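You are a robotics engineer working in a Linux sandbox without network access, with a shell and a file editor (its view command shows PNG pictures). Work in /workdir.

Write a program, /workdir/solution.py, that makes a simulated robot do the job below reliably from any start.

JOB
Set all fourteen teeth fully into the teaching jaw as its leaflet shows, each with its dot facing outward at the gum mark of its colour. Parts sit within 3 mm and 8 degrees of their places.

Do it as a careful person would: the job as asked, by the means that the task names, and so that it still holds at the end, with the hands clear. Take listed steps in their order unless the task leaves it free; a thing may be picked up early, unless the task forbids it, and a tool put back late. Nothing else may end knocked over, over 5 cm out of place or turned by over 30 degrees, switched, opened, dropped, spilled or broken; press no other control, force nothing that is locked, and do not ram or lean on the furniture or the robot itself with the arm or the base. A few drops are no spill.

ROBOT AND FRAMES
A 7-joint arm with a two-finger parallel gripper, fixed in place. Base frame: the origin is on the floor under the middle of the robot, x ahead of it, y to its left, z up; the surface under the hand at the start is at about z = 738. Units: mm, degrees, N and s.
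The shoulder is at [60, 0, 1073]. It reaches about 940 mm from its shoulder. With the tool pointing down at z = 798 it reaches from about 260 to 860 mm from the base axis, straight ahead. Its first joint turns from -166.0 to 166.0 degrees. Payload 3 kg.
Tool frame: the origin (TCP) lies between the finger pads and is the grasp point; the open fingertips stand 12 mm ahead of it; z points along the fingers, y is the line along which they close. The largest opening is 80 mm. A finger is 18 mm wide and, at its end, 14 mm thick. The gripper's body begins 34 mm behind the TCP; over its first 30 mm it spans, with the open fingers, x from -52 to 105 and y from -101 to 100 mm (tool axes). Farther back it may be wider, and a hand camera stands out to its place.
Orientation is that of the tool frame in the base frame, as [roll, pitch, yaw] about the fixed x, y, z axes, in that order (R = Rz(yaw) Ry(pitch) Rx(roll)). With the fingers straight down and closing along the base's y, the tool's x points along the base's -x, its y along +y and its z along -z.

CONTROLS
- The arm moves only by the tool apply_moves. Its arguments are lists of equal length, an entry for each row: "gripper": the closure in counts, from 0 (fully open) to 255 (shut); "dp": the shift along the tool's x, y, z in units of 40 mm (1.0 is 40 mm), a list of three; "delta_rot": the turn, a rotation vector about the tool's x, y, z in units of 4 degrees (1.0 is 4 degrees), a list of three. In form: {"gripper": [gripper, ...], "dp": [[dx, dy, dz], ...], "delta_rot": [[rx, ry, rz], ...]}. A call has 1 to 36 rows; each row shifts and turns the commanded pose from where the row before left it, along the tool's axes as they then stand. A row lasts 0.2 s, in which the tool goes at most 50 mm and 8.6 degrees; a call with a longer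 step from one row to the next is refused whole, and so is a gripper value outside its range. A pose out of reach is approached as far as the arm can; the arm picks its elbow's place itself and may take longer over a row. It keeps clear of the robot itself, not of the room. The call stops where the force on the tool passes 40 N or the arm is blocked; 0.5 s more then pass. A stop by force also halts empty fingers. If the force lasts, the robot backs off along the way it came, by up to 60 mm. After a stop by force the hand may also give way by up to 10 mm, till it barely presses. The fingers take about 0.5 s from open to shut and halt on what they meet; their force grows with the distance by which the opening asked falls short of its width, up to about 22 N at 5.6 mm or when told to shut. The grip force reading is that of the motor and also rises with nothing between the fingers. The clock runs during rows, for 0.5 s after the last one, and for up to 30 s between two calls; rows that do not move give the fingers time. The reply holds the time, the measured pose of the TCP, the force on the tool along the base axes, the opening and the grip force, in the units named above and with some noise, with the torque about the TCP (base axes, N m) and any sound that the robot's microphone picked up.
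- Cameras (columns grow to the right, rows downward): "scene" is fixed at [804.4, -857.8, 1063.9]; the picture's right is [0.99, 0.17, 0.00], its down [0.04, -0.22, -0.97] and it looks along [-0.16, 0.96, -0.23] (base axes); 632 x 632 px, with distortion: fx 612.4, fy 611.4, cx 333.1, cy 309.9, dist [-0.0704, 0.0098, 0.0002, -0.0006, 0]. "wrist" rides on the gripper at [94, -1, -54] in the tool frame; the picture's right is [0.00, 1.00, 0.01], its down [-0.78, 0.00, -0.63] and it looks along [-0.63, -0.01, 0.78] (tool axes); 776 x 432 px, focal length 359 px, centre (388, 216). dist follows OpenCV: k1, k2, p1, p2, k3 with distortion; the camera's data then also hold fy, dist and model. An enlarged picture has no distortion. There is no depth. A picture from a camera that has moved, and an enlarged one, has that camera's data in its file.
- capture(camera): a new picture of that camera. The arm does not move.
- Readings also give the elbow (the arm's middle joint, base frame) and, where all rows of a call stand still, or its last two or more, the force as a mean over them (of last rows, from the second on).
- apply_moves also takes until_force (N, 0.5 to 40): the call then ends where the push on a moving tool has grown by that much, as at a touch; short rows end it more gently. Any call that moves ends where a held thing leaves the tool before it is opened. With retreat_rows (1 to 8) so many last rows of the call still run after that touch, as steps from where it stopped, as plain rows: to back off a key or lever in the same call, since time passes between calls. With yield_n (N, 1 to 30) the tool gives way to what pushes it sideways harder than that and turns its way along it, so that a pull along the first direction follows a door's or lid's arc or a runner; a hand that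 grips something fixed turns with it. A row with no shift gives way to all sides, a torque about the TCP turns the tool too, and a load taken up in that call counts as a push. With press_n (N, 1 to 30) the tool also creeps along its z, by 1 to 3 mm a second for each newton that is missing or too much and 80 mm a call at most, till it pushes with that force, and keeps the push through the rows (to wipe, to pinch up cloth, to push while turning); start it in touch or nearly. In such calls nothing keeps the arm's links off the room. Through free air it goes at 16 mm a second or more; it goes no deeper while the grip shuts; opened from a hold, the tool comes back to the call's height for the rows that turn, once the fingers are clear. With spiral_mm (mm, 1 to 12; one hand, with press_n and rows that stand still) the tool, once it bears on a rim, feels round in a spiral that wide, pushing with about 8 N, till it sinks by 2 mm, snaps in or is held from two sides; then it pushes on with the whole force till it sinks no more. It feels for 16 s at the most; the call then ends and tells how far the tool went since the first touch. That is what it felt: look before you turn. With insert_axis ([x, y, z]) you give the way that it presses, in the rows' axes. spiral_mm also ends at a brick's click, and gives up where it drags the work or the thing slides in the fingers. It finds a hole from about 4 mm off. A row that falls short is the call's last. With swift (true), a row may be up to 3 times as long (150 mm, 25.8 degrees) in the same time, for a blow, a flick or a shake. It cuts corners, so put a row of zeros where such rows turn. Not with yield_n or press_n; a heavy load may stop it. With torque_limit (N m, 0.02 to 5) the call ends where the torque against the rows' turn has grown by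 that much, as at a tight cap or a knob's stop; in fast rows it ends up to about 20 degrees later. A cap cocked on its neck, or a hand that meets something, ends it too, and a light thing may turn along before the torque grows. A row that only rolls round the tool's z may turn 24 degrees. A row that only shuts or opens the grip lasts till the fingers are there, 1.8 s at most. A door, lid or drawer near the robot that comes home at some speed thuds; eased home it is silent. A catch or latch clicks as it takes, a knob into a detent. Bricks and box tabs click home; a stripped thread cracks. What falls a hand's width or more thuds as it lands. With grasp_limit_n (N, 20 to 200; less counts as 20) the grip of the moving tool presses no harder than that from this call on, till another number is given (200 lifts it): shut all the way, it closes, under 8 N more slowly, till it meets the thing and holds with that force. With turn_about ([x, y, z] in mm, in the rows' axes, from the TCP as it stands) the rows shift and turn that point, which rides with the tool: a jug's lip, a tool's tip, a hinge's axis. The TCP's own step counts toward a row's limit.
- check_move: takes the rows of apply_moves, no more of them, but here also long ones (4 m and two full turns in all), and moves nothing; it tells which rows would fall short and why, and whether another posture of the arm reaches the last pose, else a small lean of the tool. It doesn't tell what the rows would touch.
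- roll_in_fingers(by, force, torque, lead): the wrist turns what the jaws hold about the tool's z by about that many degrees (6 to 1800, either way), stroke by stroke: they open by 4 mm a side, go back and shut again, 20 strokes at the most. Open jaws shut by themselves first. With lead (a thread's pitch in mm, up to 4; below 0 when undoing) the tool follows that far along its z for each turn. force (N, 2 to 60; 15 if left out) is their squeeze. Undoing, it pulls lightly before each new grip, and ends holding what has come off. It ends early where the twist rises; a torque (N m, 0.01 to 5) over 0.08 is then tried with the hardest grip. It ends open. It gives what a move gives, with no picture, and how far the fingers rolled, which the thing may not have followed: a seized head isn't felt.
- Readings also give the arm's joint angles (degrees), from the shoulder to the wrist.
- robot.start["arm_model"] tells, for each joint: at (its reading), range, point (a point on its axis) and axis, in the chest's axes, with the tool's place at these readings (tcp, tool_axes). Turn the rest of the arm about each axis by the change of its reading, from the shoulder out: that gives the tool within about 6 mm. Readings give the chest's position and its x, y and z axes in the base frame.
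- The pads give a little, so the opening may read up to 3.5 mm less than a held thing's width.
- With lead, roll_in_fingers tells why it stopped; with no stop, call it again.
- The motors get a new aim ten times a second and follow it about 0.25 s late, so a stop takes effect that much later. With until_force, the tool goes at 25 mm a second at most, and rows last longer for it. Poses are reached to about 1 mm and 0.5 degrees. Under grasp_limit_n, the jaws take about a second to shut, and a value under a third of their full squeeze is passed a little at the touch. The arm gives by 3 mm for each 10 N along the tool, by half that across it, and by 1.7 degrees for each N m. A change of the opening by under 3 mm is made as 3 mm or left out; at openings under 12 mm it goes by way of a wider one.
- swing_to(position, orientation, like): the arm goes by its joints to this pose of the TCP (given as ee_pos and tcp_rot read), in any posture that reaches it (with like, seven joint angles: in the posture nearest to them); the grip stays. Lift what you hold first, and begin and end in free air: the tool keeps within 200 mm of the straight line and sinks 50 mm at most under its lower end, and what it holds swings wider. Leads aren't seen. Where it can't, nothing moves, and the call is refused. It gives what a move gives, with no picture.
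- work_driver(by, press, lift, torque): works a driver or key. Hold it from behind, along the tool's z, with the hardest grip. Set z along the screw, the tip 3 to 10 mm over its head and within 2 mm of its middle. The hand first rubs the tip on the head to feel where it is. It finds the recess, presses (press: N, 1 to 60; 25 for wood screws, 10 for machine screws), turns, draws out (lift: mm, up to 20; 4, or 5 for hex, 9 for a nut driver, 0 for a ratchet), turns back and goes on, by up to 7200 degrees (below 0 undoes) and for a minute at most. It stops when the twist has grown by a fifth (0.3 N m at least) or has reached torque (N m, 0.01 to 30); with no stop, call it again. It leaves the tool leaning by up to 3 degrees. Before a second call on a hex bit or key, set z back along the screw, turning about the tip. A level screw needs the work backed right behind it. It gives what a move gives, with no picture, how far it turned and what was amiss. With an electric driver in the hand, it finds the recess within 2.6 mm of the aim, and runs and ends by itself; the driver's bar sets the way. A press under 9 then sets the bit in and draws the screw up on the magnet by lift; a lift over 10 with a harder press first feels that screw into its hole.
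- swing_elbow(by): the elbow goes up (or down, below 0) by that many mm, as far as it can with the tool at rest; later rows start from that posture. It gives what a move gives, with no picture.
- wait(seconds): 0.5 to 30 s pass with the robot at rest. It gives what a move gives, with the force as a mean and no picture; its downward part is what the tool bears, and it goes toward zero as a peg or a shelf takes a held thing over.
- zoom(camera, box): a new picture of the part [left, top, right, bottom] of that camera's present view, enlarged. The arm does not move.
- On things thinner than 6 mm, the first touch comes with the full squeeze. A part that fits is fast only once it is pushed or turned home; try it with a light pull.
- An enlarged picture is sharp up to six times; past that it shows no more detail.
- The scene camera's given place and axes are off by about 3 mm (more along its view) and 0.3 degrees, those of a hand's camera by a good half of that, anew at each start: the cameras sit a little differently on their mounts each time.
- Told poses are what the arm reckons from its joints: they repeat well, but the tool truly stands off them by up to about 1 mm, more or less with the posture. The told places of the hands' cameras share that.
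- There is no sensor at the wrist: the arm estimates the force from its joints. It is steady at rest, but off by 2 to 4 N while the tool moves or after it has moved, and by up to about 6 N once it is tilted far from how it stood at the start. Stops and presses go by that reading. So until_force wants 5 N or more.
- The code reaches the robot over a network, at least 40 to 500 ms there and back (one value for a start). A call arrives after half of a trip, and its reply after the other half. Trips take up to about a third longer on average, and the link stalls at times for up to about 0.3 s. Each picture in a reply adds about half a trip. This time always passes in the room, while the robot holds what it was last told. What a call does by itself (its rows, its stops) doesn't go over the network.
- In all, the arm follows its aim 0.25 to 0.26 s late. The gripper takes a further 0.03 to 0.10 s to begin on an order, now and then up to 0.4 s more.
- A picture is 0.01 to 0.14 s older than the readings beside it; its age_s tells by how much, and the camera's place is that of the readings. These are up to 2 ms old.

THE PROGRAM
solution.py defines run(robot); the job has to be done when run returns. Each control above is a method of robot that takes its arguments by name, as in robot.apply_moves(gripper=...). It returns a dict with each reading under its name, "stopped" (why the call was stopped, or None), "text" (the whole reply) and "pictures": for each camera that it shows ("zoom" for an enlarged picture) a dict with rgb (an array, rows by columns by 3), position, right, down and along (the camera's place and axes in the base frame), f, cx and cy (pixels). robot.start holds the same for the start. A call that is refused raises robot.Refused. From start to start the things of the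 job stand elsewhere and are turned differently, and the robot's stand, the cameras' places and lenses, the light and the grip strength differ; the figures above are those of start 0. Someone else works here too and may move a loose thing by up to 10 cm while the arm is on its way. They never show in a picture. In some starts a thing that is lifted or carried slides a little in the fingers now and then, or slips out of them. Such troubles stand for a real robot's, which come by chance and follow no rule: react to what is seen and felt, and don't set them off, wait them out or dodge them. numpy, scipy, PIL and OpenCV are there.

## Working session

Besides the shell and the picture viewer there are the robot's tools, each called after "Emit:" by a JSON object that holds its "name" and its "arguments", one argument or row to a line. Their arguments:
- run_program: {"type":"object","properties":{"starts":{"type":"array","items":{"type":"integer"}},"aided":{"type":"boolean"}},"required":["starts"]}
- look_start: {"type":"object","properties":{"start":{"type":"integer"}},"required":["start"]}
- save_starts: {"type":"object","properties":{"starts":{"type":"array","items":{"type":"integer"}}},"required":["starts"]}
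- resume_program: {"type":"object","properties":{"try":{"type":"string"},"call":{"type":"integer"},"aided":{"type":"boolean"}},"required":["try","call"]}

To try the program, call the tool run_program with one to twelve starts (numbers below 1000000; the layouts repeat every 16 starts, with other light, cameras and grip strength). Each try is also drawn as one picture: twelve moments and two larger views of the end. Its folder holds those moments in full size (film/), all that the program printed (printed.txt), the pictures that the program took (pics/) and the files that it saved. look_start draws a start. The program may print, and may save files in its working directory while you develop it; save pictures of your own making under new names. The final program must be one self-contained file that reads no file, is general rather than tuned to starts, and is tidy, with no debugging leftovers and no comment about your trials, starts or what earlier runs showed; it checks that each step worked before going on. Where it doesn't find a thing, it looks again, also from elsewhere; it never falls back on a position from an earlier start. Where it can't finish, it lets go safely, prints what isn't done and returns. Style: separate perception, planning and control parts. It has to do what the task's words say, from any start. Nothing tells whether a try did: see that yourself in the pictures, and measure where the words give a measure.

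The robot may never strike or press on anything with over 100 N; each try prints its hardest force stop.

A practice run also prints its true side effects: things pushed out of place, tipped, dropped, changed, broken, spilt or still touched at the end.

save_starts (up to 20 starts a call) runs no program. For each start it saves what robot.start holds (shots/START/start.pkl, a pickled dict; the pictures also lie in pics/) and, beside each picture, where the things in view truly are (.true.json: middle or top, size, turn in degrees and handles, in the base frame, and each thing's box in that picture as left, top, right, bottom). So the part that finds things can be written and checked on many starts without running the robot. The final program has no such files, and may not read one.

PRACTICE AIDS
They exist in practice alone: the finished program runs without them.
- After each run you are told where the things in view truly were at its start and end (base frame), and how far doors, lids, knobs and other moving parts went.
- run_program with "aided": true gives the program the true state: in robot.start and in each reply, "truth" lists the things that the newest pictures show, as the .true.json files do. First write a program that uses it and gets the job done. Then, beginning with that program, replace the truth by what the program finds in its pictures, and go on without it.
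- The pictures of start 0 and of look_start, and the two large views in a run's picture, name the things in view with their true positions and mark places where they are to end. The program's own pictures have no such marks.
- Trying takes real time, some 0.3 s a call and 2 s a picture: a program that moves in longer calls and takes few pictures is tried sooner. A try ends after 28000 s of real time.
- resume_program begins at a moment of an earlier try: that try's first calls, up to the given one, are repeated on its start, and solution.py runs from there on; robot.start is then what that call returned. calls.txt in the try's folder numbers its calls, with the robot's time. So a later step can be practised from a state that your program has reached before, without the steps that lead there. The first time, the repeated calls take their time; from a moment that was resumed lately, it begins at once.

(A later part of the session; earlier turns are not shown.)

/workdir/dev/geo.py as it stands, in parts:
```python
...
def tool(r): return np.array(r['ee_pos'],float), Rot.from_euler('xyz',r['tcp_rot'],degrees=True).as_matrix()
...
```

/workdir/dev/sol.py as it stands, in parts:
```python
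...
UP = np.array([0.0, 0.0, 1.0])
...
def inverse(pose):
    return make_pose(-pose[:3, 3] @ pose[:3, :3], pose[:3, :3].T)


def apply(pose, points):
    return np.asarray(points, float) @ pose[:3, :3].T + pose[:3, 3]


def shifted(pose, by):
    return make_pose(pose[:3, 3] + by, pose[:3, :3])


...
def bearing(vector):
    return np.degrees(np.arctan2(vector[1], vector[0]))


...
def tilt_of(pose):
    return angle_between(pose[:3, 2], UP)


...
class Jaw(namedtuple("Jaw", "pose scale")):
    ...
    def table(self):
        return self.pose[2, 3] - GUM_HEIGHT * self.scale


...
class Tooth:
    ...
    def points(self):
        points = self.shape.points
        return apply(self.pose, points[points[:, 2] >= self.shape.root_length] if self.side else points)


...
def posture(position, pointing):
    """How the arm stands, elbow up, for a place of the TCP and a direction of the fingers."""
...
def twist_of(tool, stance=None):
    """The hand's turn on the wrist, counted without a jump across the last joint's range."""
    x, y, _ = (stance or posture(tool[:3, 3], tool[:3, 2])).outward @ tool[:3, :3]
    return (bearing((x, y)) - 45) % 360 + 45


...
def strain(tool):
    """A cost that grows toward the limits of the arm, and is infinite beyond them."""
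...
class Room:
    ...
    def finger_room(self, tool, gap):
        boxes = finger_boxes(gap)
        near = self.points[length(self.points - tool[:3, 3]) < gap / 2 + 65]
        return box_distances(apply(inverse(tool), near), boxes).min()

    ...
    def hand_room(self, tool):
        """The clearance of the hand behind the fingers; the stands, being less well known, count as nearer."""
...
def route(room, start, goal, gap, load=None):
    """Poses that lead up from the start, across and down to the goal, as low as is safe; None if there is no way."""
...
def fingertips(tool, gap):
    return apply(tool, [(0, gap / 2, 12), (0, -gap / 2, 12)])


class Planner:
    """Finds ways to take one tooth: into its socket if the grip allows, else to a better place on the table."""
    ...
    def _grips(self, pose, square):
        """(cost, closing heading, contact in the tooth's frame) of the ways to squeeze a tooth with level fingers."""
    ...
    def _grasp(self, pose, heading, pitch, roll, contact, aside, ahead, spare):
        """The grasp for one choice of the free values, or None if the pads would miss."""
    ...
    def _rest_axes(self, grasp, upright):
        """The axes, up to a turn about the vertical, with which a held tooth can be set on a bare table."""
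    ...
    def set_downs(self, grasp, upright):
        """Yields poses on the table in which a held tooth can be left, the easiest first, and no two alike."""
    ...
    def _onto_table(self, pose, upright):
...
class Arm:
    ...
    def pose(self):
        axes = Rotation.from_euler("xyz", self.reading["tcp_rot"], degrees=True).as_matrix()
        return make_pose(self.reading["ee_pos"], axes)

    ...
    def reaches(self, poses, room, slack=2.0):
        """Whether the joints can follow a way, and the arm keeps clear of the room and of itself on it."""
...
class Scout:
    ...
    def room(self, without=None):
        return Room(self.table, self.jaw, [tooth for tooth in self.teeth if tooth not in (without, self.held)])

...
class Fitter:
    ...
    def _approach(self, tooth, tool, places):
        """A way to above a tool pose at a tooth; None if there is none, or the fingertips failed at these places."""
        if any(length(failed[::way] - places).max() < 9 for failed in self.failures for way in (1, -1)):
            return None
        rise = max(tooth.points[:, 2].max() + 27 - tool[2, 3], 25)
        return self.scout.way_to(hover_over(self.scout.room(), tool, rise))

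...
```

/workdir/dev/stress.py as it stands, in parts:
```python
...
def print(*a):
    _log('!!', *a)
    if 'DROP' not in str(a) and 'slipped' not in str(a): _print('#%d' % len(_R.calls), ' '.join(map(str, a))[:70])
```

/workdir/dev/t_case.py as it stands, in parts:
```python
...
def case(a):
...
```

Emit:
{"name": "run_program", "arguments": {
  "starts": [5000,5001,5002,5003,5004,5005,5006,5007,5008,5009,5010,5011],
  "aided": true
}}

```text
start 5000: the program ran to its end; ended at 981 s after 555 calls; force stops 0; side effects: none; picture: runs/023_start5000/film.png
truly, at the start (base frame, mm): teaching jaw middle [546.0, 258.0, 761.0], turned -36.0 degrees; small incisor tooth middle [378.0, 397.0, 774.0], turned -95.0 degrees; small incisor tooth middle [696.0, 213.0, 768.0], turned 108.0 degrees; large incisor tooth middle [862.0, 70.0, 769.0], turned 166.0 degrees; large incisor tooth middle [308.0, 588.0, 769.0], turned 64.0 degrees; canine tooth middle [232.0, 538.0, 771.0], turned -150.0 degrees; canine tooth middle [829.0, -13.0, 771.0], turned -129.0 degrees; small premolar tooth middle [637.0, 41.0, 768.0], turned 120.0 degrees; small premolar tooth middle [373.0, 335.0, 768.0], turned 140.0 degrees; large premolar tooth middle [508.0, 512.0, 767.0], turned 19.0 degrees; large premolar tooth middle [725.0, 119.0, 773.0], turned 32.0 degrees; large molar tooth middle [441.0, 591.0, 766.0], turned 135.0 degrees; large molar tooth middle [581.0, 85.0, 766.0], turned -163.0 degrees; small molar tooth middle [683.0, -16.0, 765.0], turned -54.0 degrees; small molar tooth middle [508.0, 440.0, 765.0], turned 137.0 degrees; tooth rack middle [744.0, 89.0, 754.0], turned -54.0 degrees
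truly, at the end (base frame, mm): teaching jaw middle [546.0, 258.0, 761.0], turned -36.0 degrees; small incisor tooth middle [500.0, 209.0, 786.0], turned -49.0 degrees; small incisor tooth middle [514.0, 199.0, 786.0], turned -24.0 degrees; large incisor tooth middle [532.0, 195.0, 787.0], turned -1.0 degrees; large incisor tooth middle [490.0, 226.0, 787.0], turned -71.0 degrees; canine tooth middle [487.0, 246.0, 789.0], turned -87.0 degrees; canine tooth middle [553.0, 197.0, 789.0], turned 14.0 degrees; small premolar tooth middle [574.0, 205.0, 785.0], turned 25.0 degrees; small premolar tooth middle [488.0, 268.0, 785.0], turned -98.0 degrees; large premolar tooth middle [595.0, 216.0, 785.0], turned 32.0 degrees; large premolar tooth middle [492.0, 291.0, 785.0], turned -105.0 degrees; large molar tooth middle [502.0, 319.0, 784.0], turned -113.0 degrees; large molar tooth middle [618.0, 234.0, 784.0], turned 40.0 degrees; small molar tooth middle [642.0, 258.0, 783.0], turned 47.0 degrees; small molar tooth middle [517.0, 349.0, 783.0], turned -120.0 degrees; tooth rack middle [744.0, 89.0, 754.0], turned -54.0 degrees
#288 Setback: a small premolar has slipped out of the fingers.
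#555 All fourteen teeth are home.
calls 555 pics 137 real 1139 robot 926

start 5001: the program ran to its end; ended at 1001 s after 494 calls; force stops 0; side effects: none; picture: runs/023_start5001/film.png
truly, at the start (base frame, mm): teaching jaw middle [554.0, 239.0, 757.0], turned -48.0 degrees; small incisor tooth middle [332.0, 595.0, 764.0], turned 94.0 degrees; small incisor tooth middle [763.0, 97.0, 764.0], turned -78.0 degrees; large incisor tooth middle [666.0, 60.0, 771.0], turned 94.0 degrees; large incisor tooth middle [487.0, 451.0, 765.0], turned 114.0 degrees; canine tooth middle [270.0, 488.0, 773.0], turned -147.0 degrees; canine tooth middle [751.0, 17.0, 773.0], turned -90.0 degrees; small premolar tooth middle [821.0, 72.0, 763.0], turned -23.0 degrees; small premolar tooth middle [428.0, 534.0, 763.0], turned 23.0 degrees; large premolar tooth middle [195.0, 434.0, 762.0], turned -95.0 degrees; large premolar tooth middle [692.0, -124.0, 762.0], turned 128.0 degrees; large molar tooth middle [298.0, 306.0, 761.0], turned -101.0 degrees; large molar tooth middle [635.0, -35.0, 761.0], turned -71.0 degrees; small molar tooth middle [745.0, 140.0, 761.0], turned -137.0 degrees; small molar tooth middle [411.0, 368.0, 767.0], turned 144.0 degrees; tooth rack middle [701.0, 7.0, 748.0], turned -56.0 degrees
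truly, at the end (base frame, mm): teaching jaw middle [554.0, 239.0, 757.0], turned -48.0 degrees; small incisor tooth middle [494.0, 197.0, 783.0], turned -60.0 degrees; small incisor tooth middle [507.0, 182.0, 783.0], turned -36.0 degrees; large incisor tooth middle [525.0, 175.0, 784.0], turned -13.0 degrees; large incisor tooth middle [488.0, 216.0, 784.0], turned -83.0 degrees; canine tooth middle [488.0, 239.0, 786.0], turned -97.0 degrees; canine tooth middle [548.0, 172.0, 786.0], turned 3.0 degrees; small premolar tooth middle [494.0, 263.0, 783.0], turned -110.0 degrees; small premolar tooth middle [572.0, 176.0, 783.0], turned 14.0 degrees; large premolar tooth middle [504.0, 286.0, 782.0], turned -117.0 degrees; large premolar tooth middle [596.0, 184.0, 782.0], turned 21.0 degrees; large molar tooth middle [520.0, 313.0, 781.0], turned -124.0 degrees; large molar tooth middle [625.0, 198.0, 781.0], turned 29.0 degrees; small molar tooth middle [656.0, 217.0, 780.0], turned 36.0 degrees; small molar tooth middle [543.0, 342.0, 780.0], turned -131.0 degrees; tooth rack middle [367.0, 435.0, 748.0], turned -46.0 degrees
#494 All fourteen teeth are home.
calls 494 pics 121 real 1128 robot 937

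start 5002: the program ran to its end; ended at 918 s after 535 calls; force stops 0; side effects: none; picture: runs/023_start5002/film.png
truly, at the start (base frame, mm): teaching jaw middle [594.0, 179.0, 765.0], turned -53.0 degrees; small incisor tooth middle [415.0, 326.0, 773.0], turned -153.0 degrees; small incisor tooth middle [841.0, 46.0, 773.0], turned -177.0 degrees; large incisor tooth middle [941.0, -65.0, 756.0], turned -115.0 degrees; large incisor tooth middle [490.0, 295.0, 773.0], turned 179.0 degrees; canine tooth middle [321.0, 383.0, 775.0], turned -50.0 degrees; canine tooth middle [827.0, -216.0, 775.0], turned -47.0 degrees; small premolar tooth middle [648.0, -52.0, 772.0], turned -154.0 degrees; small premolar tooth middle [467.0, 382.0, 778.0], turned 90.0 degrees; large premolar tooth middle [516.0, 417.0, 778.0], turned 65.0 degrees; large premolar tooth middle [626.0, -30.0, 757.0], turned 152.0 degrees; large molar tooth middle [319.0, 310.0, 770.0], turned -16.0 degrees; large molar tooth middle [773.0, -196.0, 770.0], turned -35.0 degrees; small molar tooth middle [730.0, 108.0, 770.0], turned -13.0 degrees; small molar tooth middle [366.0, 435.0, 776.0], turned -134.0 degrees; tooth rack middle [440.0, 419.0, 757.0], turned -55.0 degrees
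truly, at the end (base frame, mm): teaching jaw middle [594.0, 179.0, 765.0], turned -53.0 degrees; small incisor tooth middle [529.0, 143.0, 792.0], turned -66.0 degrees; small incisor tooth middle [541.0, 127.0, 792.0], turned -42.0 degrees; large incisor tooth middle [559.0, 117.0, 793.0], turned -19.0 degrees; large incisor tooth middle [525.0, 163.0, 793.0], turned -87.0 degrees; canine tooth middle [527.0, 185.0, 795.0], turned -103.0 degrees; canine tooth middle [582.0, 113.0, 795.0], turned -2.0 degrees; small premolar tooth middle [606.0, 115.0, 791.0], turned 8.0 degrees; small premolar tooth middle [535.0, 208.0, 791.0], turned -115.0 degrees; large premolar tooth middle [630.0, 120.0, 791.0], turned 17.0 degrees; large premolar tooth middle [547.0, 230.0, 791.0], turned -123.0 degrees; large molar tooth middle [566.0, 257.0, 790.0], turned -129.0 degrees; large molar tooth middle [661.0, 131.0, 790.0], turned 23.0 degrees; small molar tooth middle [693.0, 148.0, 789.0], turned 31.0 degrees; small molar tooth middle [591.0, 284.0, 789.0], turned -136.0 degrees; tooth rack middle [784.0, -25.0, 757.0], turned -39.0 degrees
#535 All fourteen teeth are home.
calls 535 pics 129 real 1122 robot 897

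start 5003: the program ran to its end; ended at 813 s after 490 calls; force stops 0; side effects: none; picture: runs/023_start5003/film.png
truly, at the start (base frame, mm): teaching jaw middle [525.0, 171.0, 762.0], turned -40.0 degrees; small incisor tooth middle [319.0, 308.0, 768.0], turned -43.0 degrees; small incisor tooth middle [365.0, 436.0, 774.0], turned -65.0 degrees; large incisor tooth middle [578.0, -118.0, 769.0], turned 101.0 degrees; large incisor tooth middle [771.0, -119.0, 775.0], turned 49.0 degrees; canine tooth middle [191.0, 334.0, 771.0], turned -172.0 degrees; canine tooth middle [771.0, -144.0, 777.0], turned -171.0 degrees; small premolar tooth middle [496.0, -49.0, 768.0], turned -44.0 degrees; small premolar tooth middle [357.0, 250.0, 768.0], turned -28.0 degrees; large premolar tooth middle [324.0, 371.0, 767.0], turned -79.0 degrees; large premolar tooth middle [776.0, -243.0, 767.0], turned -158.0 degrees; large molar tooth middle [384.0, 486.0, 772.0], turned 142.0 degrees; large molar tooth middle [651.0, 45.0, 766.0], turned 92.0 degrees; small molar tooth middle [739.0, 73.0, 765.0], turned -30.0 degrees; small molar tooth middle [293.0, 505.0, 765.0], turned 32.0 degrees; tooth rack middle [709.0, -71.0, 754.0], turned -50.0 degrees
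truly, at the end (base frame, mm): teaching jaw middle [525.0, 171.0, 762.0], turned -40.0 degrees; small incisor tooth middle [474.0, 126.0, 786.0], turned -52.0 degrees; small incisor tooth middle [488.0, 114.0, 786.0], turned -28.0 degrees; large incisor tooth middle [506.0, 109.0, 787.0], turned -6.0 degrees; large incisor tooth middle [467.0, 143.0, 787.0], turned -75.0 degrees; canine tooth middle [464.0, 164.0, 789.0], turned -93.0 degrees; canine tooth middle [527.0, 110.0, 789.0], turned 9.0 degrees; small premolar tooth middle [549.0, 116.0, 786.0], turned 21.0 degrees; small premolar tooth middle [467.0, 185.0, 786.0], turned -102.0 degrees; large premolar tooth middle [473.0, 208.0, 785.0], turned -110.0 degrees; large premolar tooth middle [570.0, 126.0, 785.0], turned 29.0 degrees; large molar tooth middle [485.0, 236.0, 784.0], turned -117.0 degrees; large molar tooth middle [595.0, 142.0, 784.0], turned 35.0 degrees; small molar tooth middle [620.0, 163.0, 783.0], turned 43.0 degrees; small molar tooth middle [502.0, 264.0, 783.0], turned -124.0 degrees; tooth rack middle [401.0, 397.0, 754.0], turned -47.0 degrees
#490 All fourteen teeth are home.
calls 490 pics 121 real 969 robot 797

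start 5004: the program ran to its end; ended at 1175 s after 668 calls; force stops 0; side effects: none; picture: runs/023_start5004/film.png
truly, at the start (base frame, mm): teaching jaw middle [444.0, 302.0, 748.0], turned -46.0 degrees; small incisor tooth middle [155.0, 407.0, 756.0], turned 67.0 degrees; small incisor tooth middle [802.0, 63.0, 756.0], turned -80.0 degrees; large incisor tooth middle [723.0, 261.0, 756.0], turned 167.0 degrees; large incisor tooth middle [382.0, 518.0, 756.0], turned -138.0 degrees; canine tooth middle [61.0, 476.0, 758.0], turned 108.0 degrees; canine tooth middle [679.0, -32.0, 758.0], turned 77.0 degrees; small premolar tooth middle [619.0, -6.0, 755.0], turned 163.0 degrees; small premolar tooth middle [199.0, 372.0, 755.0], turned 115.0 degrees; large premolar tooth middle [256.0, 646.0, 754.0], turned -121.0 degrees; large premolar tooth middle [540.0, 78.0, 754.0], turned -72.0 degrees; large molar tooth middle [322.0, 603.0, 753.0], turned -35.0 degrees; large molar tooth middle [498.0, 129.0, 753.0], turned -16.0 degrees; small molar tooth middle [675.0, 327.0, 752.0], turned 60.0 degrees; small molar tooth middle [182.0, 600.0, 752.0], turned 137.0 degrees; tooth rack middle [660.0, 142.0, 740.0], turned -52.0 degrees
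truly, at the end (base frame, mm): teaching jaw middle [444.0, 302.0, 748.0], turned -46.0 degrees; small incisor tooth middle [387.0, 259.0, 774.0], turned -59.0 degrees; small incisor tooth middle [400.0, 246.0, 774.0], turned -30.0 degrees; large incisor tooth middle [418.0, 238.0, 775.0], turned -8.0 degrees; large incisor tooth middle [380.0, 278.0, 775.0], turned -79.0 degrees; canine tooth middle [380.0, 300.0, 777.0], turned -93.0 degrees; canine tooth middle [441.0, 237.0, 777.0], turned 4.0 degrees; small premolar tooth middle [385.0, 323.0, 774.0], turned -108.0 degrees; small premolar tooth middle [464.0, 242.0, 774.0], turned 16.0 degrees; large premolar tooth middle [394.0, 346.0, 773.0], turned -116.0 degrees; large premolar tooth middle [487.0, 250.0, 773.0], turned 23.0 degrees; large molar tooth middle [409.0, 373.0, 772.0], turned -122.0 degrees; large molar tooth middle [515.0, 264.0, 772.0], turned 31.0 degrees; small molar tooth middle [544.0, 284.0, 771.0], turned 38.0 degrees; small molar tooth middle [430.0, 402.0, 771.0], turned -130.0 degrees; tooth rack middle [269.0, 498.0, 740.0], turned 137.0 degrees
#196 No large incisor is in sight.
#464 Setback: a large molar has been moved.
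#668 All fourteen teeth are home.
calls 668 pics 165 real 1345 robot 1031

start 5005: the program ran to its end; ended at 805 s after 438 calls; force stops 0; side effects: none; picture: runs/023_start5005/film.png
truly, at the start (base frame, mm): teaching jaw middle [549.0, 390.0, 754.0], turned -48.0 degrees; small incisor tooth middle [500.0, 564.0, 760.0], turned 18.0 degrees; small incisor tooth middle [583.0, 137.0, 760.0], turned -128.0 degrees; large incisor tooth middle [843.0, 86.0, 761.0], turned -57.0 degrees; large incisor tooth middle [197.0, 569.0, 761.0], turned -42.0 degrees; canine tooth middle [413.0, 501.0, 768.0], turned -43.0 degrees; canine tooth middle [863.0, 134.0, 763.0], turned -39.0 degrees; small premolar tooth middle [583.0, 190.0, 760.0], turned 129.0 degrees; small premolar tooth middle [464.0, 501.0, 760.0], turned -93.0 degrees; large premolar tooth middle [359.0, 570.0, 765.0], turned -61.0 degrees; large premolar tooth middle [756.0, 161.0, 765.0], turned 47.0 degrees; large molar tooth middle [330.0, 381.0, 758.0], turned 83.0 degrees; large molar tooth middle [645.0, 267.0, 758.0], turned 39.0 degrees; small molar tooth middle [773.0, 307.0, 758.0], turned -157.0 degrees; small molar tooth middle [294.0, 601.0, 763.0], turned -47.0 degrees; tooth rack middle [344.0, 570.0, 746.0], turned -31.0 degrees
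truly, at the end (base frame, mm): teaching jaw middle [549.0, 390.0, 754.0], turned -48.0 degrees; small incisor tooth middle [495.0, 352.0, 778.0], turned -60.0 degrees; small incisor tooth middle [506.0, 340.0, 778.0], turned -35.0 degrees; large incisor tooth middle [523.0, 333.0, 778.0], turned -10.0 degrees; large incisor tooth middle [490.0, 369.0, 778.0], turned -80.0 degrees; canine tooth middle [490.0, 390.0, 780.0], turned -96.0 degrees; canine tooth middle [543.0, 331.0, 780.0], turned 2.0 degrees; small premolar tooth middle [565.0, 334.0, 777.0], turned 14.0 degrees; small premolar tooth middle [495.0, 410.0, 777.0], turned -108.0 degrees; large premolar tooth middle [504.0, 431.0, 776.0], turned -115.0 degrees; large premolar tooth middle [586.0, 341.0, 776.0], turned 21.0 degrees; large molar tooth middle [518.0, 456.0, 775.0], turned -124.0 degrees; large molar tooth middle [611.0, 353.0, 775.0], turned 29.0 degrees; small molar tooth middle [639.0, 371.0, 775.0], turned 36.0 degrees; small molar tooth middle [538.0, 482.0, 775.0], turned -131.0 degrees; tooth rack middle [344.0, 570.0, 746.0], turned -31.0 degrees
#438 All fourteen teeth are home.
calls 438 pics 113 real 959 robot 758

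start 5006: the program ran to its end; ended at 894 s after 499 calls; force stops 0; side effects: none; picture: runs/023_start5006/film.png
truly, at the start (base frame, mm): teaching jaw middle [511.0, 285.0, 752.0], turned -50.0 degrees; small incisor tooth middle [286.0, 390.0, 759.0], turned 121.0 degrees; small incisor tooth middle [657.0, -24.0, 759.0], turned 178.0 degrees; large incisor tooth middle [848.0, 75.0, 760.0], turned 106.0 degrees; large incisor tooth middle [346.0, 495.0, 766.0], turned -127.0 degrees; canine tooth middle [469.0, 476.0, 762.0], turned 72.0 degrees; canine tooth middle [585.0, 51.0, 762.0], turned -155.0 degrees; small premolar tooth middle [598.0, 124.0, 765.0], turned 94.0 degrees; small premolar tooth middle [184.0, 471.0, 759.0], turned 173.0 degrees; large premolar tooth middle [382.0, 507.0, 764.0], turned -84.0 degrees; large premolar tooth middle [713.0, 219.0, 758.0], turned 37.0 degrees; large molar tooth middle [340.0, 586.0, 763.0], turned -152.0 degrees; large molar tooth middle [729.0, -118.0, 757.0], turned -136.0 degrees; small molar tooth middle [808.0, -101.0, 756.0], turned 141.0 degrees; small molar tooth middle [211.0, 405.0, 756.0], turned 42.0 degrees; tooth rack middle [333.0, 487.0, 744.0], turned -60.0 degrees
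truly, at the end (base frame, mm): teaching jaw middle [511.0, 285.0, 752.0], turned -50.0 degrees; small incisor tooth middle [450.0, 246.0, 778.0], turned -63.0 degrees; small incisor tooth middle [462.0, 232.0, 778.0], turned -38.0 degrees; large incisor tooth middle [480.0, 223.0, 779.0], turned -16.0 degrees; large incisor tooth middle [445.0, 266.0, 779.0], turned -84.0 degrees; canine tooth middle [446.0, 288.0, 781.0], turned -102.0 degrees; canine tooth middle [502.0, 220.0, 781.0], turned 0.0 degrees; small premolar tooth middle [526.0, 223.0, 778.0], turned 10.0 degrees; small premolar tooth middle [453.0, 311.0, 778.0], turned -114.0 degrees; large premolar tooth middle [464.0, 333.0, 777.0], turned -120.0 degrees; large premolar tooth middle [549.0, 229.0, 777.0], turned 16.0 degrees; large molar tooth middle [481.0, 359.0, 776.0], turned -128.0 degrees; large molar tooth middle [579.0, 241.0, 776.0], turned 26.0 degrees; small molar tooth middle [610.0, 259.0, 775.0], turned 34.0 degrees; small molar tooth middle [505.0, 386.0, 775.0], turned -134.0 degrees; tooth rack middle [699.0, 65.0, 744.0], turned -51.0 degrees
#499 All fourteen teeth are home.
calls 499 pics 120 real 1041 robot 870

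start 5007: the program ran to its end; ended at 883 s after 486 calls; force stops 1, the hardest at 40 N; side effects: none; picture: runs/023_start5007/film.png
truly, at the start (base frame, mm): teaching jaw middle [554.0, 229.0, 752.0], turned -44.0 degrees; small incisor tooth middle [433.0, 384.0, 765.0], turned -97.0 degrees; small incisor tooth middle [758.0, -169.0, 759.0], turned 179.0 degrees; large incisor tooth middle [857.0, 30.0, 760.0], turned 60.0 degrees; large incisor tooth middle [291.0, 298.0, 760.0], turned 112.0 degrees; canine tooth middle [395.0, 505.0, 762.0], turned 38.0 degrees; canine tooth middle [805.0, 98.0, 762.0], turned -7.0 degrees; small premolar tooth middle [721.0, 179.0, 758.0], turned -162.0 degrees; small premolar tooth middle [383.0, 175.0, 758.0], turned 9.0 degrees; large premolar tooth middle [466.0, 331.0, 753.0], turned 63.0 degrees; large premolar tooth middle [740.0, -120.0, 758.0], turned 82.0 degrees; large molar tooth middle [437.0, 462.0, 757.0], turned -24.0 degrees; large molar tooth middle [570.0, -8.0, 757.0], turned -102.0 degrees; small molar tooth middle [732.0, -28.0, 762.0], turned 110.0 degrees; small molar tooth middle [282.0, 437.0, 762.0], turned -6.0 degrees; tooth rack middle [349.0, 384.0, 744.0], turned -26.0 degrees
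truly, at the end (base frame, mm): teaching jaw middle [554.0, 229.0, 752.0], turned -44.0 degrees; small incisor tooth middle [499.0, 185.0, 778.0], turned -57.0 degrees; small incisor tooth middle [512.0, 172.0, 778.0], turned -32.0 degrees; large incisor tooth middle [531.0, 165.0, 778.0], turned -9.0 degrees; large incisor tooth middle [492.0, 203.0, 778.0], turned -78.0 degrees; canine tooth middle [491.0, 224.0, 780.0], turned -95.0 degrees; canine tooth middle [552.0, 165.0, 780.0], turned 6.0 degrees; small premolar tooth middle [575.0, 170.0, 777.0], turned 17.0 degrees; small premolar tooth middle [495.0, 247.0, 777.0], turned -106.0 degrees; large premolar tooth middle [502.0, 270.0, 776.0], turned -113.0 degrees; large premolar tooth middle [598.0, 179.0, 776.0], turned 26.0 degrees; large molar tooth middle [624.0, 194.0, 775.0], turned 31.0 degrees; large molar tooth middle [516.0, 298.0, 775.0], turned -120.0 degrees; small molar tooth middle [653.0, 215.0, 775.0], turned 40.0 degrees; small molar tooth middle [536.0, 327.0, 775.0], turned -127.0 degrees; tooth rack middle [716.0, 32.0, 744.0], turned -35.0 degrees
#486 All fourteen teeth are home.
calls 486 pics 121 real 1013 robot 848

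start 5008: the program ran to its end; ended at 1081 s after 567 calls; force stops 0; side effects: none; picture: runs/023_start5008/film.png
truly, at the start (base frame, mm): teaching jaw middle [522.0, 150.0, 754.0], turned -134.0 degrees; small incisor tooth middle [289.0, 320.0, 745.0], turned -79.0 degrees; small incisor tooth middle [749.0, 81.0, 761.0], turned -168.0 degrees; large incisor tooth middle [861.0, -25.0, 761.0], turned -11.0 degrees; large incisor tooth middle [259.0, 347.0, 746.0], turned -18.0 degrees; canine tooth middle [391.0, 194.0, 763.0], turned 26.0 degrees; canine tooth middle [651.0, -149.0, 763.0], turned 73.0 degrees; small premolar tooth middle [647.0, 40.0, 760.0], turned -51.0 degrees; small premolar tooth middle [541.0, 323.0, 760.0], turned 29.0 degrees; large premolar tooth middle [296.0, 454.0, 759.0], turned 43.0 degrees; large premolar tooth middle [592.0, -37.0, 759.0], turned 49.0 degrees; large molar tooth middle [295.0, 289.0, 759.0], turned 156.0 degrees; large molar tooth middle [754.0, -275.0, 759.0], turned -87.0 degrees; small molar tooth middle [795.0, -212.0, 758.0], turned -96.0 degrees; small molar tooth middle [425.0, 448.0, 758.0], turned 105.0 degrees
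truly, at the end (base frame, mm): teaching jaw middle [522.0, 150.0, 754.0], turned -134.0 degrees; small incisor tooth middle [470.0, 188.0, 778.0], turned -125.0 degrees; small incisor tooth middle [481.0, 201.0, 778.0], turned -148.0 degrees; large incisor tooth middle [498.0, 207.0, 778.0], turned -168.0 degrees; large incisor tooth middle [464.0, 171.0, 778.0], turned -100.0 degrees; canine tooth middle [463.0, 151.0, 780.0], turned -83.0 degrees; canine tooth middle [518.0, 208.0, 780.0], turned 175.0 degrees; small premolar tooth middle [467.0, 130.0, 777.0], turned -73.0 degrees; small premolar tooth middle [539.0, 204.0, 777.0], turned 164.0 degrees; large premolar tooth middle [560.0, 197.0, 777.0], turned 157.0 degrees; large premolar tooth middle [476.0, 110.0, 777.0], turned -64.0 degrees; large molar tooth middle [489.0, 85.0, 776.0], turned -58.0 degrees; large molar tooth middle [586.0, 184.0, 776.0], turned 149.0 degrees; small molar tooth middle [509.0, 59.0, 775.0], turned -51.0 degrees; small molar tooth middle [612.0, 166.0, 775.0], turned 143.0 degrees; tooth rack middle [403.0, 349.0, 747.0], turned -41.0 degrees
#567 All fourteen teeth are home.
calls 567 pics 133 real 1243 robot 1034

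start 5009: the program ran to its end; ended at 1414 s after 775 calls; force stops 0; side effects: none; picture: runs/023_start5009/film.png
truly, at the start (base frame, mm): teaching jaw middle [550.0, 336.0, 754.0], turned -45.0 degrees; small incisor tooth middle [320.0, 380.0, 761.0], turned -20.0 degrees; small incisor tooth middle [877.0, 257.0, 761.0], turned 54.0 degrees; large incisor tooth middle [603.0, 146.0, 762.0], turned -175.0 degrees; large incisor tooth middle [288.0, 432.0, 762.0], turned 92.0 degrees; canine tooth middle [310.0, 546.0, 769.0], turned 100.0 degrees; canine tooth middle [783.0, 247.0, 769.0], turned 67.0 degrees; small premolar tooth middle [705.0, 118.0, 760.0], turned 107.0 degrees; small premolar tooth middle [825.0, 221.0, 766.0], turned -106.0 degrees; large premolar tooth middle [288.0, 687.0, 760.0], turned -108.0 degrees; large premolar tooth middle [427.0, 505.0, 766.0], turned 172.0 degrees; large molar tooth middle [252.0, 649.0, 759.0], turned 111.0 degrees; large molar tooth middle [797.0, 298.0, 759.0], turned 135.0 degrees; small molar tooth middle [699.0, 276.0, 764.0], turned 144.0 degrees; small molar tooth middle [164.0, 512.0, 758.0], turned -142.0 degrees; tooth rack middle [363.0, 537.0, 747.0], turned -23.0 degrees
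truly, at the end (base frame, mm): teaching jaw middle [550.0, 336.0, 754.0], turned -45.0 degrees; small incisor tooth middle [496.0, 296.0, 779.0], turned -58.0 degrees; small incisor tooth middle [509.0, 283.0, 779.0], turned -34.0 degrees; large incisor tooth middle [526.0, 276.0, 779.0], turned -11.0 degrees; large incisor tooth middle [490.0, 313.0, 779.0], turned -79.0 degrees; canine tooth middle [547.0, 275.0, 781.0], turned 5.0 degrees; canine tooth middle [489.0, 334.0, 781.0], turned -93.0 degrees; small premolar tooth middle [568.0, 280.0, 778.0], turned 15.0 degrees; small premolar tooth middle [494.0, 355.0, 778.0], turned -107.0 degrees; large premolar tooth middle [590.0, 288.0, 777.0], turned 24.0 degrees; large premolar tooth middle [502.0, 377.0, 777.0], turned -115.0 degrees; large molar tooth middle [516.0, 403.0, 777.0], turned -122.0 degrees; large molar tooth middle [616.0, 301.0, 777.0], turned 30.0 degrees; small molar tooth middle [643.0, 320.0, 776.0], turned 39.0 degrees; small molar tooth middle [535.0, 430.0, 776.0], turned -129.0 degrees; tooth rack middle [766.0, 200.0, 747.0], turned -33.0 degrees
#167 Setback: a large incisor has slipped out of the fingers.
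#250 Setback: a canine has slipped out of the fingers.
#296 Setback: a small premolar is not where it was.
#396 Setback: a small premolar has slipped out of the fingers.
#605 Setback: a large molar has slipped out of the fingers.
#775 All fourteen teeth are home.
calls 775 pics 180 real 1609 robot 1282

start 5010: the program ran to its end; ended at 2295 s after 1133 calls; force stops 0; side effects: none; picture: runs/023_start5010/film.png
truly, at the start (base frame, mm): teaching jaw middle [293.0, 471.0, 763.0], turned -6.0 degrees; small incisor tooth middle [64.0, 644.0, 770.0], turned -13.0 degrees; small incisor tooth middle [703.0, 379.0, 770.0], turned 65.0 degrees; large incisor tooth middle [550.0, 587.0, 770.0], turned 136.0 degrees; large incisor tooth middle [-39.0, 452.0, 755.0], turned 7.0 degrees; canine tooth middle [34.0, 382.0, 772.0], turned 149.0 degrees; canine tooth middle [449.0, 451.0, 772.0], turned 164.0 degrees; small premolar tooth middle [545.0, 324.0, 769.0], turned 3.0 degrees; small premolar tooth middle [12.0, 642.0, 769.0], turned 45.0 degrees; large premolar tooth middle [27.0, 432.0, 768.0], turned -153.0 degrees; large premolar tooth middle [425.0, 363.0, 768.0], turned -62.0 degrees; large molar tooth middle [-103.0, 399.0, 767.0], turned -84.0 degrees; large molar tooth middle [601.0, 399.0, 767.0], turned 81.0 degrees; small molar tooth middle [451.0, 562.0, 767.0], turned -166.0 degrees; small molar tooth middle [83.0, 400.0, 767.0], turned 69.0 degrees; tooth rack middle [579.0, 490.0, 755.0], turned -164.0 degrees
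truly, at the end (base frame, mm): teaching jaw middle [293.0, 471.0, 763.0], turned -6.0 degrees; small incisor tooth middle [277.0, 404.0, 788.0], turned -19.0 degrees; small incisor tooth middle [295.0, 402.0, 788.0], turned 7.0 degrees; large incisor tooth middle [260.0, 414.0, 788.0], turned -41.0 degrees; large incisor tooth middle [313.0, 409.0, 788.0], turned 28.0 degrees; canine tooth middle [247.0, 430.0, 790.0], turned -55.0 degrees; canine tooth middle [330.0, 421.0, 790.0], turned 47.0 degrees; small premolar tooth middle [345.0, 438.0, 787.0], turned 55.0 degrees; small premolar tooth middle [236.0, 451.0, 787.0], turned -68.0 degrees; large premolar tooth middle [229.0, 473.0, 786.0], turned -76.0 degrees; large premolar tooth middle [357.0, 459.0, 786.0], turned 63.0 degrees; large molar tooth middle [223.0, 502.0, 786.0], turned -84.0 degrees; large molar tooth middle [369.0, 487.0, 786.0], turned 69.0 degrees; small molar tooth middle [378.0, 520.0, 785.0], turned 77.0 degrees; small molar tooth middle [221.0, 537.0, 785.0], turned -89.0 degrees; tooth rack middle [25.0, 535.0, 755.0], turned -7.0 degrees
#1133 All fourteen teeth are home.
calls 1133 pics 250 real 2277 robot 1903

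start 5011: the program ran to its end; ended at 892 s after 500 calls; force stops 0; side effects: none; picture: runs/023_start5011/film.png
truly, at the start (base frame, mm): teaching jaw middle [475.0, 362.0, 751.0], turned -37.0 degrees; small incisor tooth middle [314.0, 648.0, 758.0], turned 28.0 degrees; small incisor tooth middle [324.0, 530.0, 765.0], turned -40.0 degrees; large incisor tooth middle [570.0, 232.0, 765.0], turned -7.0 degrees; large incisor tooth middle [702.0, 145.0, 765.0], turned -86.0 degrees; canine tooth middle [309.0, 452.0, 767.0], turned -64.0 degrees; canine tooth middle [689.0, 307.0, 761.0], turned 16.0 degrees; small premolar tooth middle [608.0, 58.0, 757.0], turned -56.0 degrees; small premolar tooth middle [281.0, 592.0, 764.0], turned 4.0 degrees; large premolar tooth middle [313.0, 399.0, 743.0], turned -107.0 degrees; large premolar tooth middle [822.0, 41.0, 757.0], turned -45.0 degrees; large molar tooth middle [231.0, 400.0, 756.0], turned 104.0 degrees; large molar tooth middle [826.0, 114.0, 756.0], turned 57.0 degrees; small molar tooth middle [703.0, 56.0, 761.0], turned -147.0 degrees; small molar tooth middle [122.0, 534.0, 755.0], turned -167.0 degrees; tooth rack middle [264.0, 535.0, 742.0], turned -57.0 degrees
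truly, at the end (base frame, mm): teaching jaw middle [475.0, 362.0, 751.0], turned -37.0 degrees; small incisor tooth middle [438.0, 297.0, 778.0], turned -23.0 degrees; small incisor tooth middle [422.0, 309.0, 778.0], turned -50.0 degrees; large incisor tooth middle [458.0, 293.0, 778.0], turned -1.0 degrees; large incisor tooth middle [412.0, 327.0, 778.0], turned -70.0 degrees; canine tooth middle [408.0, 350.0, 781.0], turned -88.0 degrees; canine tooth middle [481.0, 295.0, 781.0], turned 13.0 degrees; small premolar tooth middle [504.0, 304.0, 777.0], turned 24.0 degrees; small premolar tooth middle [409.0, 375.0, 777.0], turned -99.0 degrees; large premolar tooth middle [415.0, 400.0, 776.0], turned -105.0 degrees; large premolar tooth middle [527.0, 316.0, 776.0], turned 32.0 degrees; large molar tooth middle [554.0, 335.0, 775.0], turned 40.0 degrees; large molar tooth middle [426.0, 431.0, 775.0], turned -114.0 degrees; small molar tooth middle [581.0, 360.0, 775.0], turned 46.0 degrees; small molar tooth middle [443.0, 464.0, 775.0], turned -120.0 degrees; tooth rack middle [264.0, 535.0, 742.0], turned -57.0 degrees
#500 All fourteen teeth are home.
calls 500 pics 121 real 1018 robot 829
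```

```bash
cd /workdir; grep "_plan" runs/023_start5010/log.txt | cut -c1-120 | head -40; echo; grep -v "_plan\|find_teeth" runs/023_start5007/log.txt | grep -n "stopped: st" | cut -c1-210 | head
```

```text
#122 _plan small incisor h31 phi0 pitch-5 w16.0 open+14 -> [160 506] tilt0 toolpitch-5
#142 _plan small incisor h28 phi90 pitch+6 w17.4 open+14 -> -1 tilt0 toolpitch+6
#165 _plan small incisor h28 phi90 pitch+0 w17.4 open+14 -> 1 tilt0 toolpitch+0
#189 _plan large incisor h31 phi90 pitch+30 w18.7 open+14 -> -1 tilt0 toolpitch+30
#227 _plan large incisor h28 phi40 pitch-15 w18.7 open+14 -> [-18 438] tilt85 toolpitch-16
#247 _plan large incisor h28 phi38 pitch+0 w18.6 open+14 -> [-18 438] tilt85 toolpitch+1
#268 _plan large incisor h28 phi38 pitch+0 w18.6 open+14 -> [-18 438] tilt85 toolpitch+1
#289 _plan large incisor h28 phi38 pitch+0 w18.6 open+14 -> [-18 438] tilt85 toolpitch+1
#310 _plan large incisor h28 phi38 pitch+0 w18.6 open+14 -> [-18 438] tilt85 toolpitch-1
#330 _plan large incisor h28 phi67 pitch+0 w18.9 open+14 -> [-18 440] tilt85 toolpitch+2
#351 _plan large incisor h28 phi66 pitch+0 w18.9 open+14 -> [-18 439] tilt85 toolpitch+2
#372 _plan large incisor h28 phi67 pitch+0 w18.9 open+14 -> [-18 439] tilt85 toolpitch-2
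#392 _plan large incisor h28 phi66 pitch+0 w18.9 open+14 -> [-18 439] tilt85 toolpitch+2
#413 _plan large incisor h28 phi66 pitch+0 w18.9 open+14 -> [-18 439] tilt85 toolpitch+2
#434 _plan large incisor h28 phi66 pitch+0 w18.9 open+14 -> [-18 439] tilt85 toolpitch-2
#454 _plan large incisor h28 phi66 pitch+0 w18.9 open+14 -> [-18 439] tilt85 toolpitch+2
#475 _plan large incisor h28 phi89 pitch+0 w18.7 open+14 -> [-18 439] tilt85 toolpitch-0
#496 _plan large incisor h28 phi66 pitch+0 w18.9 open+14 -> [-18 439] tilt85 toolpitch+2
#517 _plan large incisor h28 phi66 pitch+0 w18.9 open+14 -> [-18 438] tilt85 toolpitch+2
#538 _plan large incisor h28 phi67 pitch+0 w18.9 open+14 -> [-18 438] tilt85 toolpitch+2
#559 _plan large incisor h28 phi67 pitch+0 w18.9 open+14 -> [-18 438] tilt85 toolpitch-2
#579 _plan large incisor h28 phi67 pitch+0 w18.9 open+14 -> [-18 438] tilt85 toolpitch+2
#600 _plan large incisor h28 phi67 pitch+0 w18.9 open+14 -> [-18 438] tilt85 toolpitch+2
#621 _plan large incisor h28 phi67 pitch+0 w18.9 open+14 -> [-18 438] tilt85 toolpitch-2
#641 _plan large incisor h28 phi66 pitch+0 w18.9 open+14 -> [-18 438] tilt85 toolpitch+2
#662 _plan large incisor h28 phi67 pitch+0 w18.9 open+14 -> [-17 437] tilt85 toolpitch+2
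#683 _plan large incisor h28 phi66 pitch+0 w18.9 open+14 -> [191 564] tilt85 toolpitch+2
#704 _plan large incisor h27 phi14 pitch+5 w18.0 open+14 -> [702 382] tilt85 toolpitch-21
#724 _plan large incisor h28 phi26 pitch+0 w18.2 open+14 -> [702 382] tilt85 toolpitch-5
#744 _plan large incisor h28 phi26 pitch+0 w18.3 open+14 -> [702 382] tilt85 toolpitch+4
#764 _plan large incisor h28 phi26 pitch+0 w18.3 open+14 -> [702 382] tilt85 toolpitch+4
#784 _plan large incisor h28 phi27 pitch+0 w18.3 open+14 -> [702 382] tilt85 toolpitch-4
#804 _plan large incisor h36 phi26 pitch-20 w18.2 open+14 -> [679 392] tilt0 toolpitch+70
#830 _plan canine h31 phi90 pitch+0 w22.6 open+14 -> 1 tilt0 toolpitch+0
#857 _plan canine h31 phi90 pitch+18 w22.6 open+14 -> -1 tilt0 toolpitch+18
#883 _plan small premolar h28 phi90 pitch+0 w23.0 open+14 -> 1 tilt0 toolpitch+0
#909 _plan small premolar h31 phi90 pitch+30 w23.0 open+14 -> -1 tilt0 toolpitch+30
#932 _plan large premolar h28 phi90 pitch+0 w25.7 open+14 -> -1 tilt0 toolpitch-0
#957 _plan large premolar h28 phi90 pitch+0 w25.7 open+14 -> 1 tilt0 toolpitch-0
#982 _plan large molar h28 phi90 pitch+0 w31.5 open+14 -> 1 tilt0 toolpitch-0

45:#203 apply_moves {'until_force': 12} stopped: stopped in row 12: the force on the tool changed by as much as was asked; the commanded pose now lies on the row's line, as far along as the tool got [551.6 165.
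83:#321 apply_moves {'until_force': 12} stopped: stopped in row 4: the force on the tool passed its limit at 40 N (the readings are from after the stop); the commanded pose is now the measured one [471.6 329.3 
```

```bash
cd /workdir && export OMP_NUM_THREADS=1 && cat > /tmp/t.py <<'EOF'
import sys; sys.path.insert(0,'/workdir/dev')
from t_case import *
for a in sys.argv[1:]:
    R,sc,F,t=case(a); room=sc.room(t); P=Planner(room,t)
    print(a,t.middle,'tilt %.1f'%tilt_of(t.pose),'bear %.0f'%bearing(t.pose[:3,2]),'low %.1f'%(t.points[:,2].min()-sc.table.z))
    for k,(g,places) in enumerate(P._onto_table(t.pose,True)):
        ap=F._approach(t,g.tool,fingertips(g.tool,g.opening)); o=[]
        for goal,_ in places:
            release=goal@inverse(g.held); carry=route(room,g.tool,shifted(release,UP*18),g.width,apply(g.held,t.shape.points))
            o.append('c' if not carry else 'a' if not ap else 'Y' if F.arm.reaches(ap+[g.tool]+carry+[release],room,slack=.5) else 'r')
        print('  pitch %.0f h%.0f room %.0f rest %.0f downs %d'%(np.degrees(np.arcsin(g.tool[2,0])),apply(inverse(g.held),(0,0,3))[2]/t.shape.scale,room.hand_room(g.tool),P._rest_axes(g,True)[1],len(list(itertools.islice(P.set_downs(g,True),16)))),''.join(o))
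        if k>6: break
EOF
python /tmp/t.py 023_start5010:227 023_start5010:247 023_start5010:351 023_start5010:744 023_start5010:804; grep -A7 "^#31[4-9].*_plan" runs/023_start5007/log.txt | cut -c1-330
```

```text
023_start5010:227 [-39. 453. 755.] tilt 86.9 bear -81 low -1.6
023_start5010:247 [-41. 430. 755.] tilt 86.5 bear -161 low -1.3
023_start5010:351 [-41. 430. 754.] tilt 87.3 bear -157 low -1.9
023_start5010:744 [679. 392. 754.] tilt 89.9 bear 157 low -2.0
023_start5010:804 [679. 392. 755.] tilt 89.7 bear 154 low -1.4
  pitch -20 h36 room 10 rest 5 downs 3 YYY
#316 _plan large premolar h29 phi2 pitch-10 w22.8 open+14 -> [737 167] tilt0 toolpitch+48
#319 still_there True [-0.9 0.2] s1.42 c0.81 p+0.40 [465.3 331.3 752.5] t58 y65 ERR[-0.7 0.3 -0.5] t58 y+1
#321 apply_moves {'until_force': 12} stopped: stopped in row 4: the force on the tool passed its limit at 40 N (the readings are from after the stop); the commanded pose is now the measured one [471.6 329.3 763.0] F [-0.9 0.6 1.2] gap 36.1 {'stopped in row 4': 'the force on the tool passed its limit at 40 N (the readings are fro
#321 slide False err [0.2 0.7 1.0] F [-0.9 0.6 1.2]
#326 fit_held s1.60 c0.89 p+0.52 foot[0.1 0.1 0.2] mid[0.1 0.1 0.2] rot[-0.0 -0.2 0.0] gap 21.0 [736.7 167.6 776.4] t0 y-160 ERR[-0.3 0.6 0.4] t0 y-4
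#327 slide True err [-0.4 -0.4 0.4] F [0.7 2.0 0.3]
#328 slide True err [0.4 0.5 0.4] F [-1.5 -0.2 2.1]
#336 locate n2 s1.74 c0.87 p+0.53 lead 0.46 [736.2 168.5 758.6] t0 y-155 ERR[-0.8 1.5 0.6] t0 y+1
```

```bash
cd /workdir && export OMP_NUM_THREADS=1 && cat > /tmp/t.py <<'EOF'
import sys; sys.path.insert(0,'/workdir/dev')
from t_case import *
for a in sys.argv[1:]:
    R,sc,F,t=case(a); room=sc.room(t); P=Planner(room,t)
    print(a,t.middle,'tilt %.1f'%tilt_of(t.pose),'bear %.0f'%bearing(t.pose[:3,2]),'table %.1f'%sc.table.z)
    for c,hd,contact in P._grips(t.pose,True):
        if abs(contact[2]/t.shape.scale-32)>1: continue
        for pitch in range(-50,51,5):
            g=P._grasp(t.pose,hd,pitch,0,contact,0,0,7)
            if g and P._rest_axes(g,True)[1]>-5:
                s=posture(g.tool[:3,3],g.tool[:3,2])
                print('  hd %.0f pitch %d rest %.0f strain %.0f (bend %.0f twist %.0f stretch %.0f) hand %.0f finger %.0f'%(hd,pitch,P._rest_axes(g,True)[1],strain(g.tool),s.bend,twist_of(g.tool),s.stretch,room.hand_room(g.tool),room.finger_room(g.tool,g.opening)))
EOF
python /tmp/t.py 023_start5010:351 023_start5010:744; grep calibrate runs/023_start5010/log.txt | cut -c1-200
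```

```text
023_start5010:351 [-41. 430. 754.] tilt 87.3 bear -157 table 747.0
  hd -67 pitch 40 rest -4 strain 0 (bend 46 twist 229 stretch 387) hand -11 finger 18
  hd -67 pitch 45 rest 6 strain 0 (bend 51 twist 225 stretch 393) hand -11 finger 16
  hd -67 pitch 50 rest 16 strain 0 (bend 56 twist 223 stretch 400) hand -11 finger 15
  hd 113 pitch -50 rest 40 strain inf (bend 56 twist 403 stretch 400) hand -29 finger 15
  hd 113 pitch -45 rest 33 strain inf (bend 51 twist 45 stretch 393) hand -19 finger 16
  hd 113 pitch -40 rest 27 strain inf (bend 46 twist 49 stretch 387) hand -9 finger 18
  hd 113 pitch -35 rest 21 strain inf (bend 41 twist 52 stretch 382) hand 0 finger 20
  hd 113 pitch -30 rest 16 strain inf (bend 36 twist 57 stretch 377) hand 6 finger 23
  hd 113 pitch -25 rest 10 strain inf (bend 32 twist 62 stretch 373) hand 10 finger 25
  hd 113 pitch -20 rest 4 strain inf (bend 28 twist 68 stretch 370) hand 13 finger 26
  hd 113 pitch -15 rest -1 strain 9 (bend 25 twist 75 stretch 367) hand 16 finger 26
023_start5010:744 [679. 392. 754.] tilt 89.9 bear 157 table 747.0
  hd 247 pitch 45 rest 0 strain 0 (bend 43 twist 260 stretch 602) hand -8 finger 11
  hd 247 pitch 50 rest 10 strain 0 (bend 45 twist 255 stretch 601) hand -14 finger 9
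  hd 427 pitch -50 rest 36 strain 9 (bend 45 twist 75 stretch 601) hand -47 finger 9
  hd 427 pitch -45 rest 30 strain 4 (bend 43 twist 80 stretch 602) hand -37 finger 11
  hd 427 pitch -40 rest 24 strain 1 (bend 41 twist 85 stretch 603) hand -28 finger 12
  hd 427 pitch -35 rest 18 strain 0 (bend 40 twist 91 stretch 605) hand -18 finger 13
  hd 427 pitch -30 rest 12 strain 0 (bend 40 twist 97 stretch 608) hand -8 finger 14
  hd 427 pitch -25 rest 7 strain 0 (bend 41 twist 102 stretch 612) hand 1 finger 15
  hd 427 pitch -20 rest 1 strain 0 (bend 43 twist 108 stretch 617) hand 10 finger 17
  hd 427 pitch -15 rest -4 strain 0 (bend 45 twist 113 stretch 623) hand 12 finger 18
#13 calibrate n3 jaw [294.0 471.4 783.4] yaw -6.3 s1.0638 table 750.4 corr [2.1 0.7 0.5] [0.17 -0.17 0.01] rms 0.12 true [293.0, 471.0] [746.0, 780.0] -6.0
#30 calibrate n9 jaw [293.6 471.7 780.0] yaw -6.3 s1.0639 table 747.1 corr [2.5 -1.3 3.4] [0.08 -0.17 -0.03] rms 0.15 true [293.0, 471.0] [746.0, 780.0] -6.0
```

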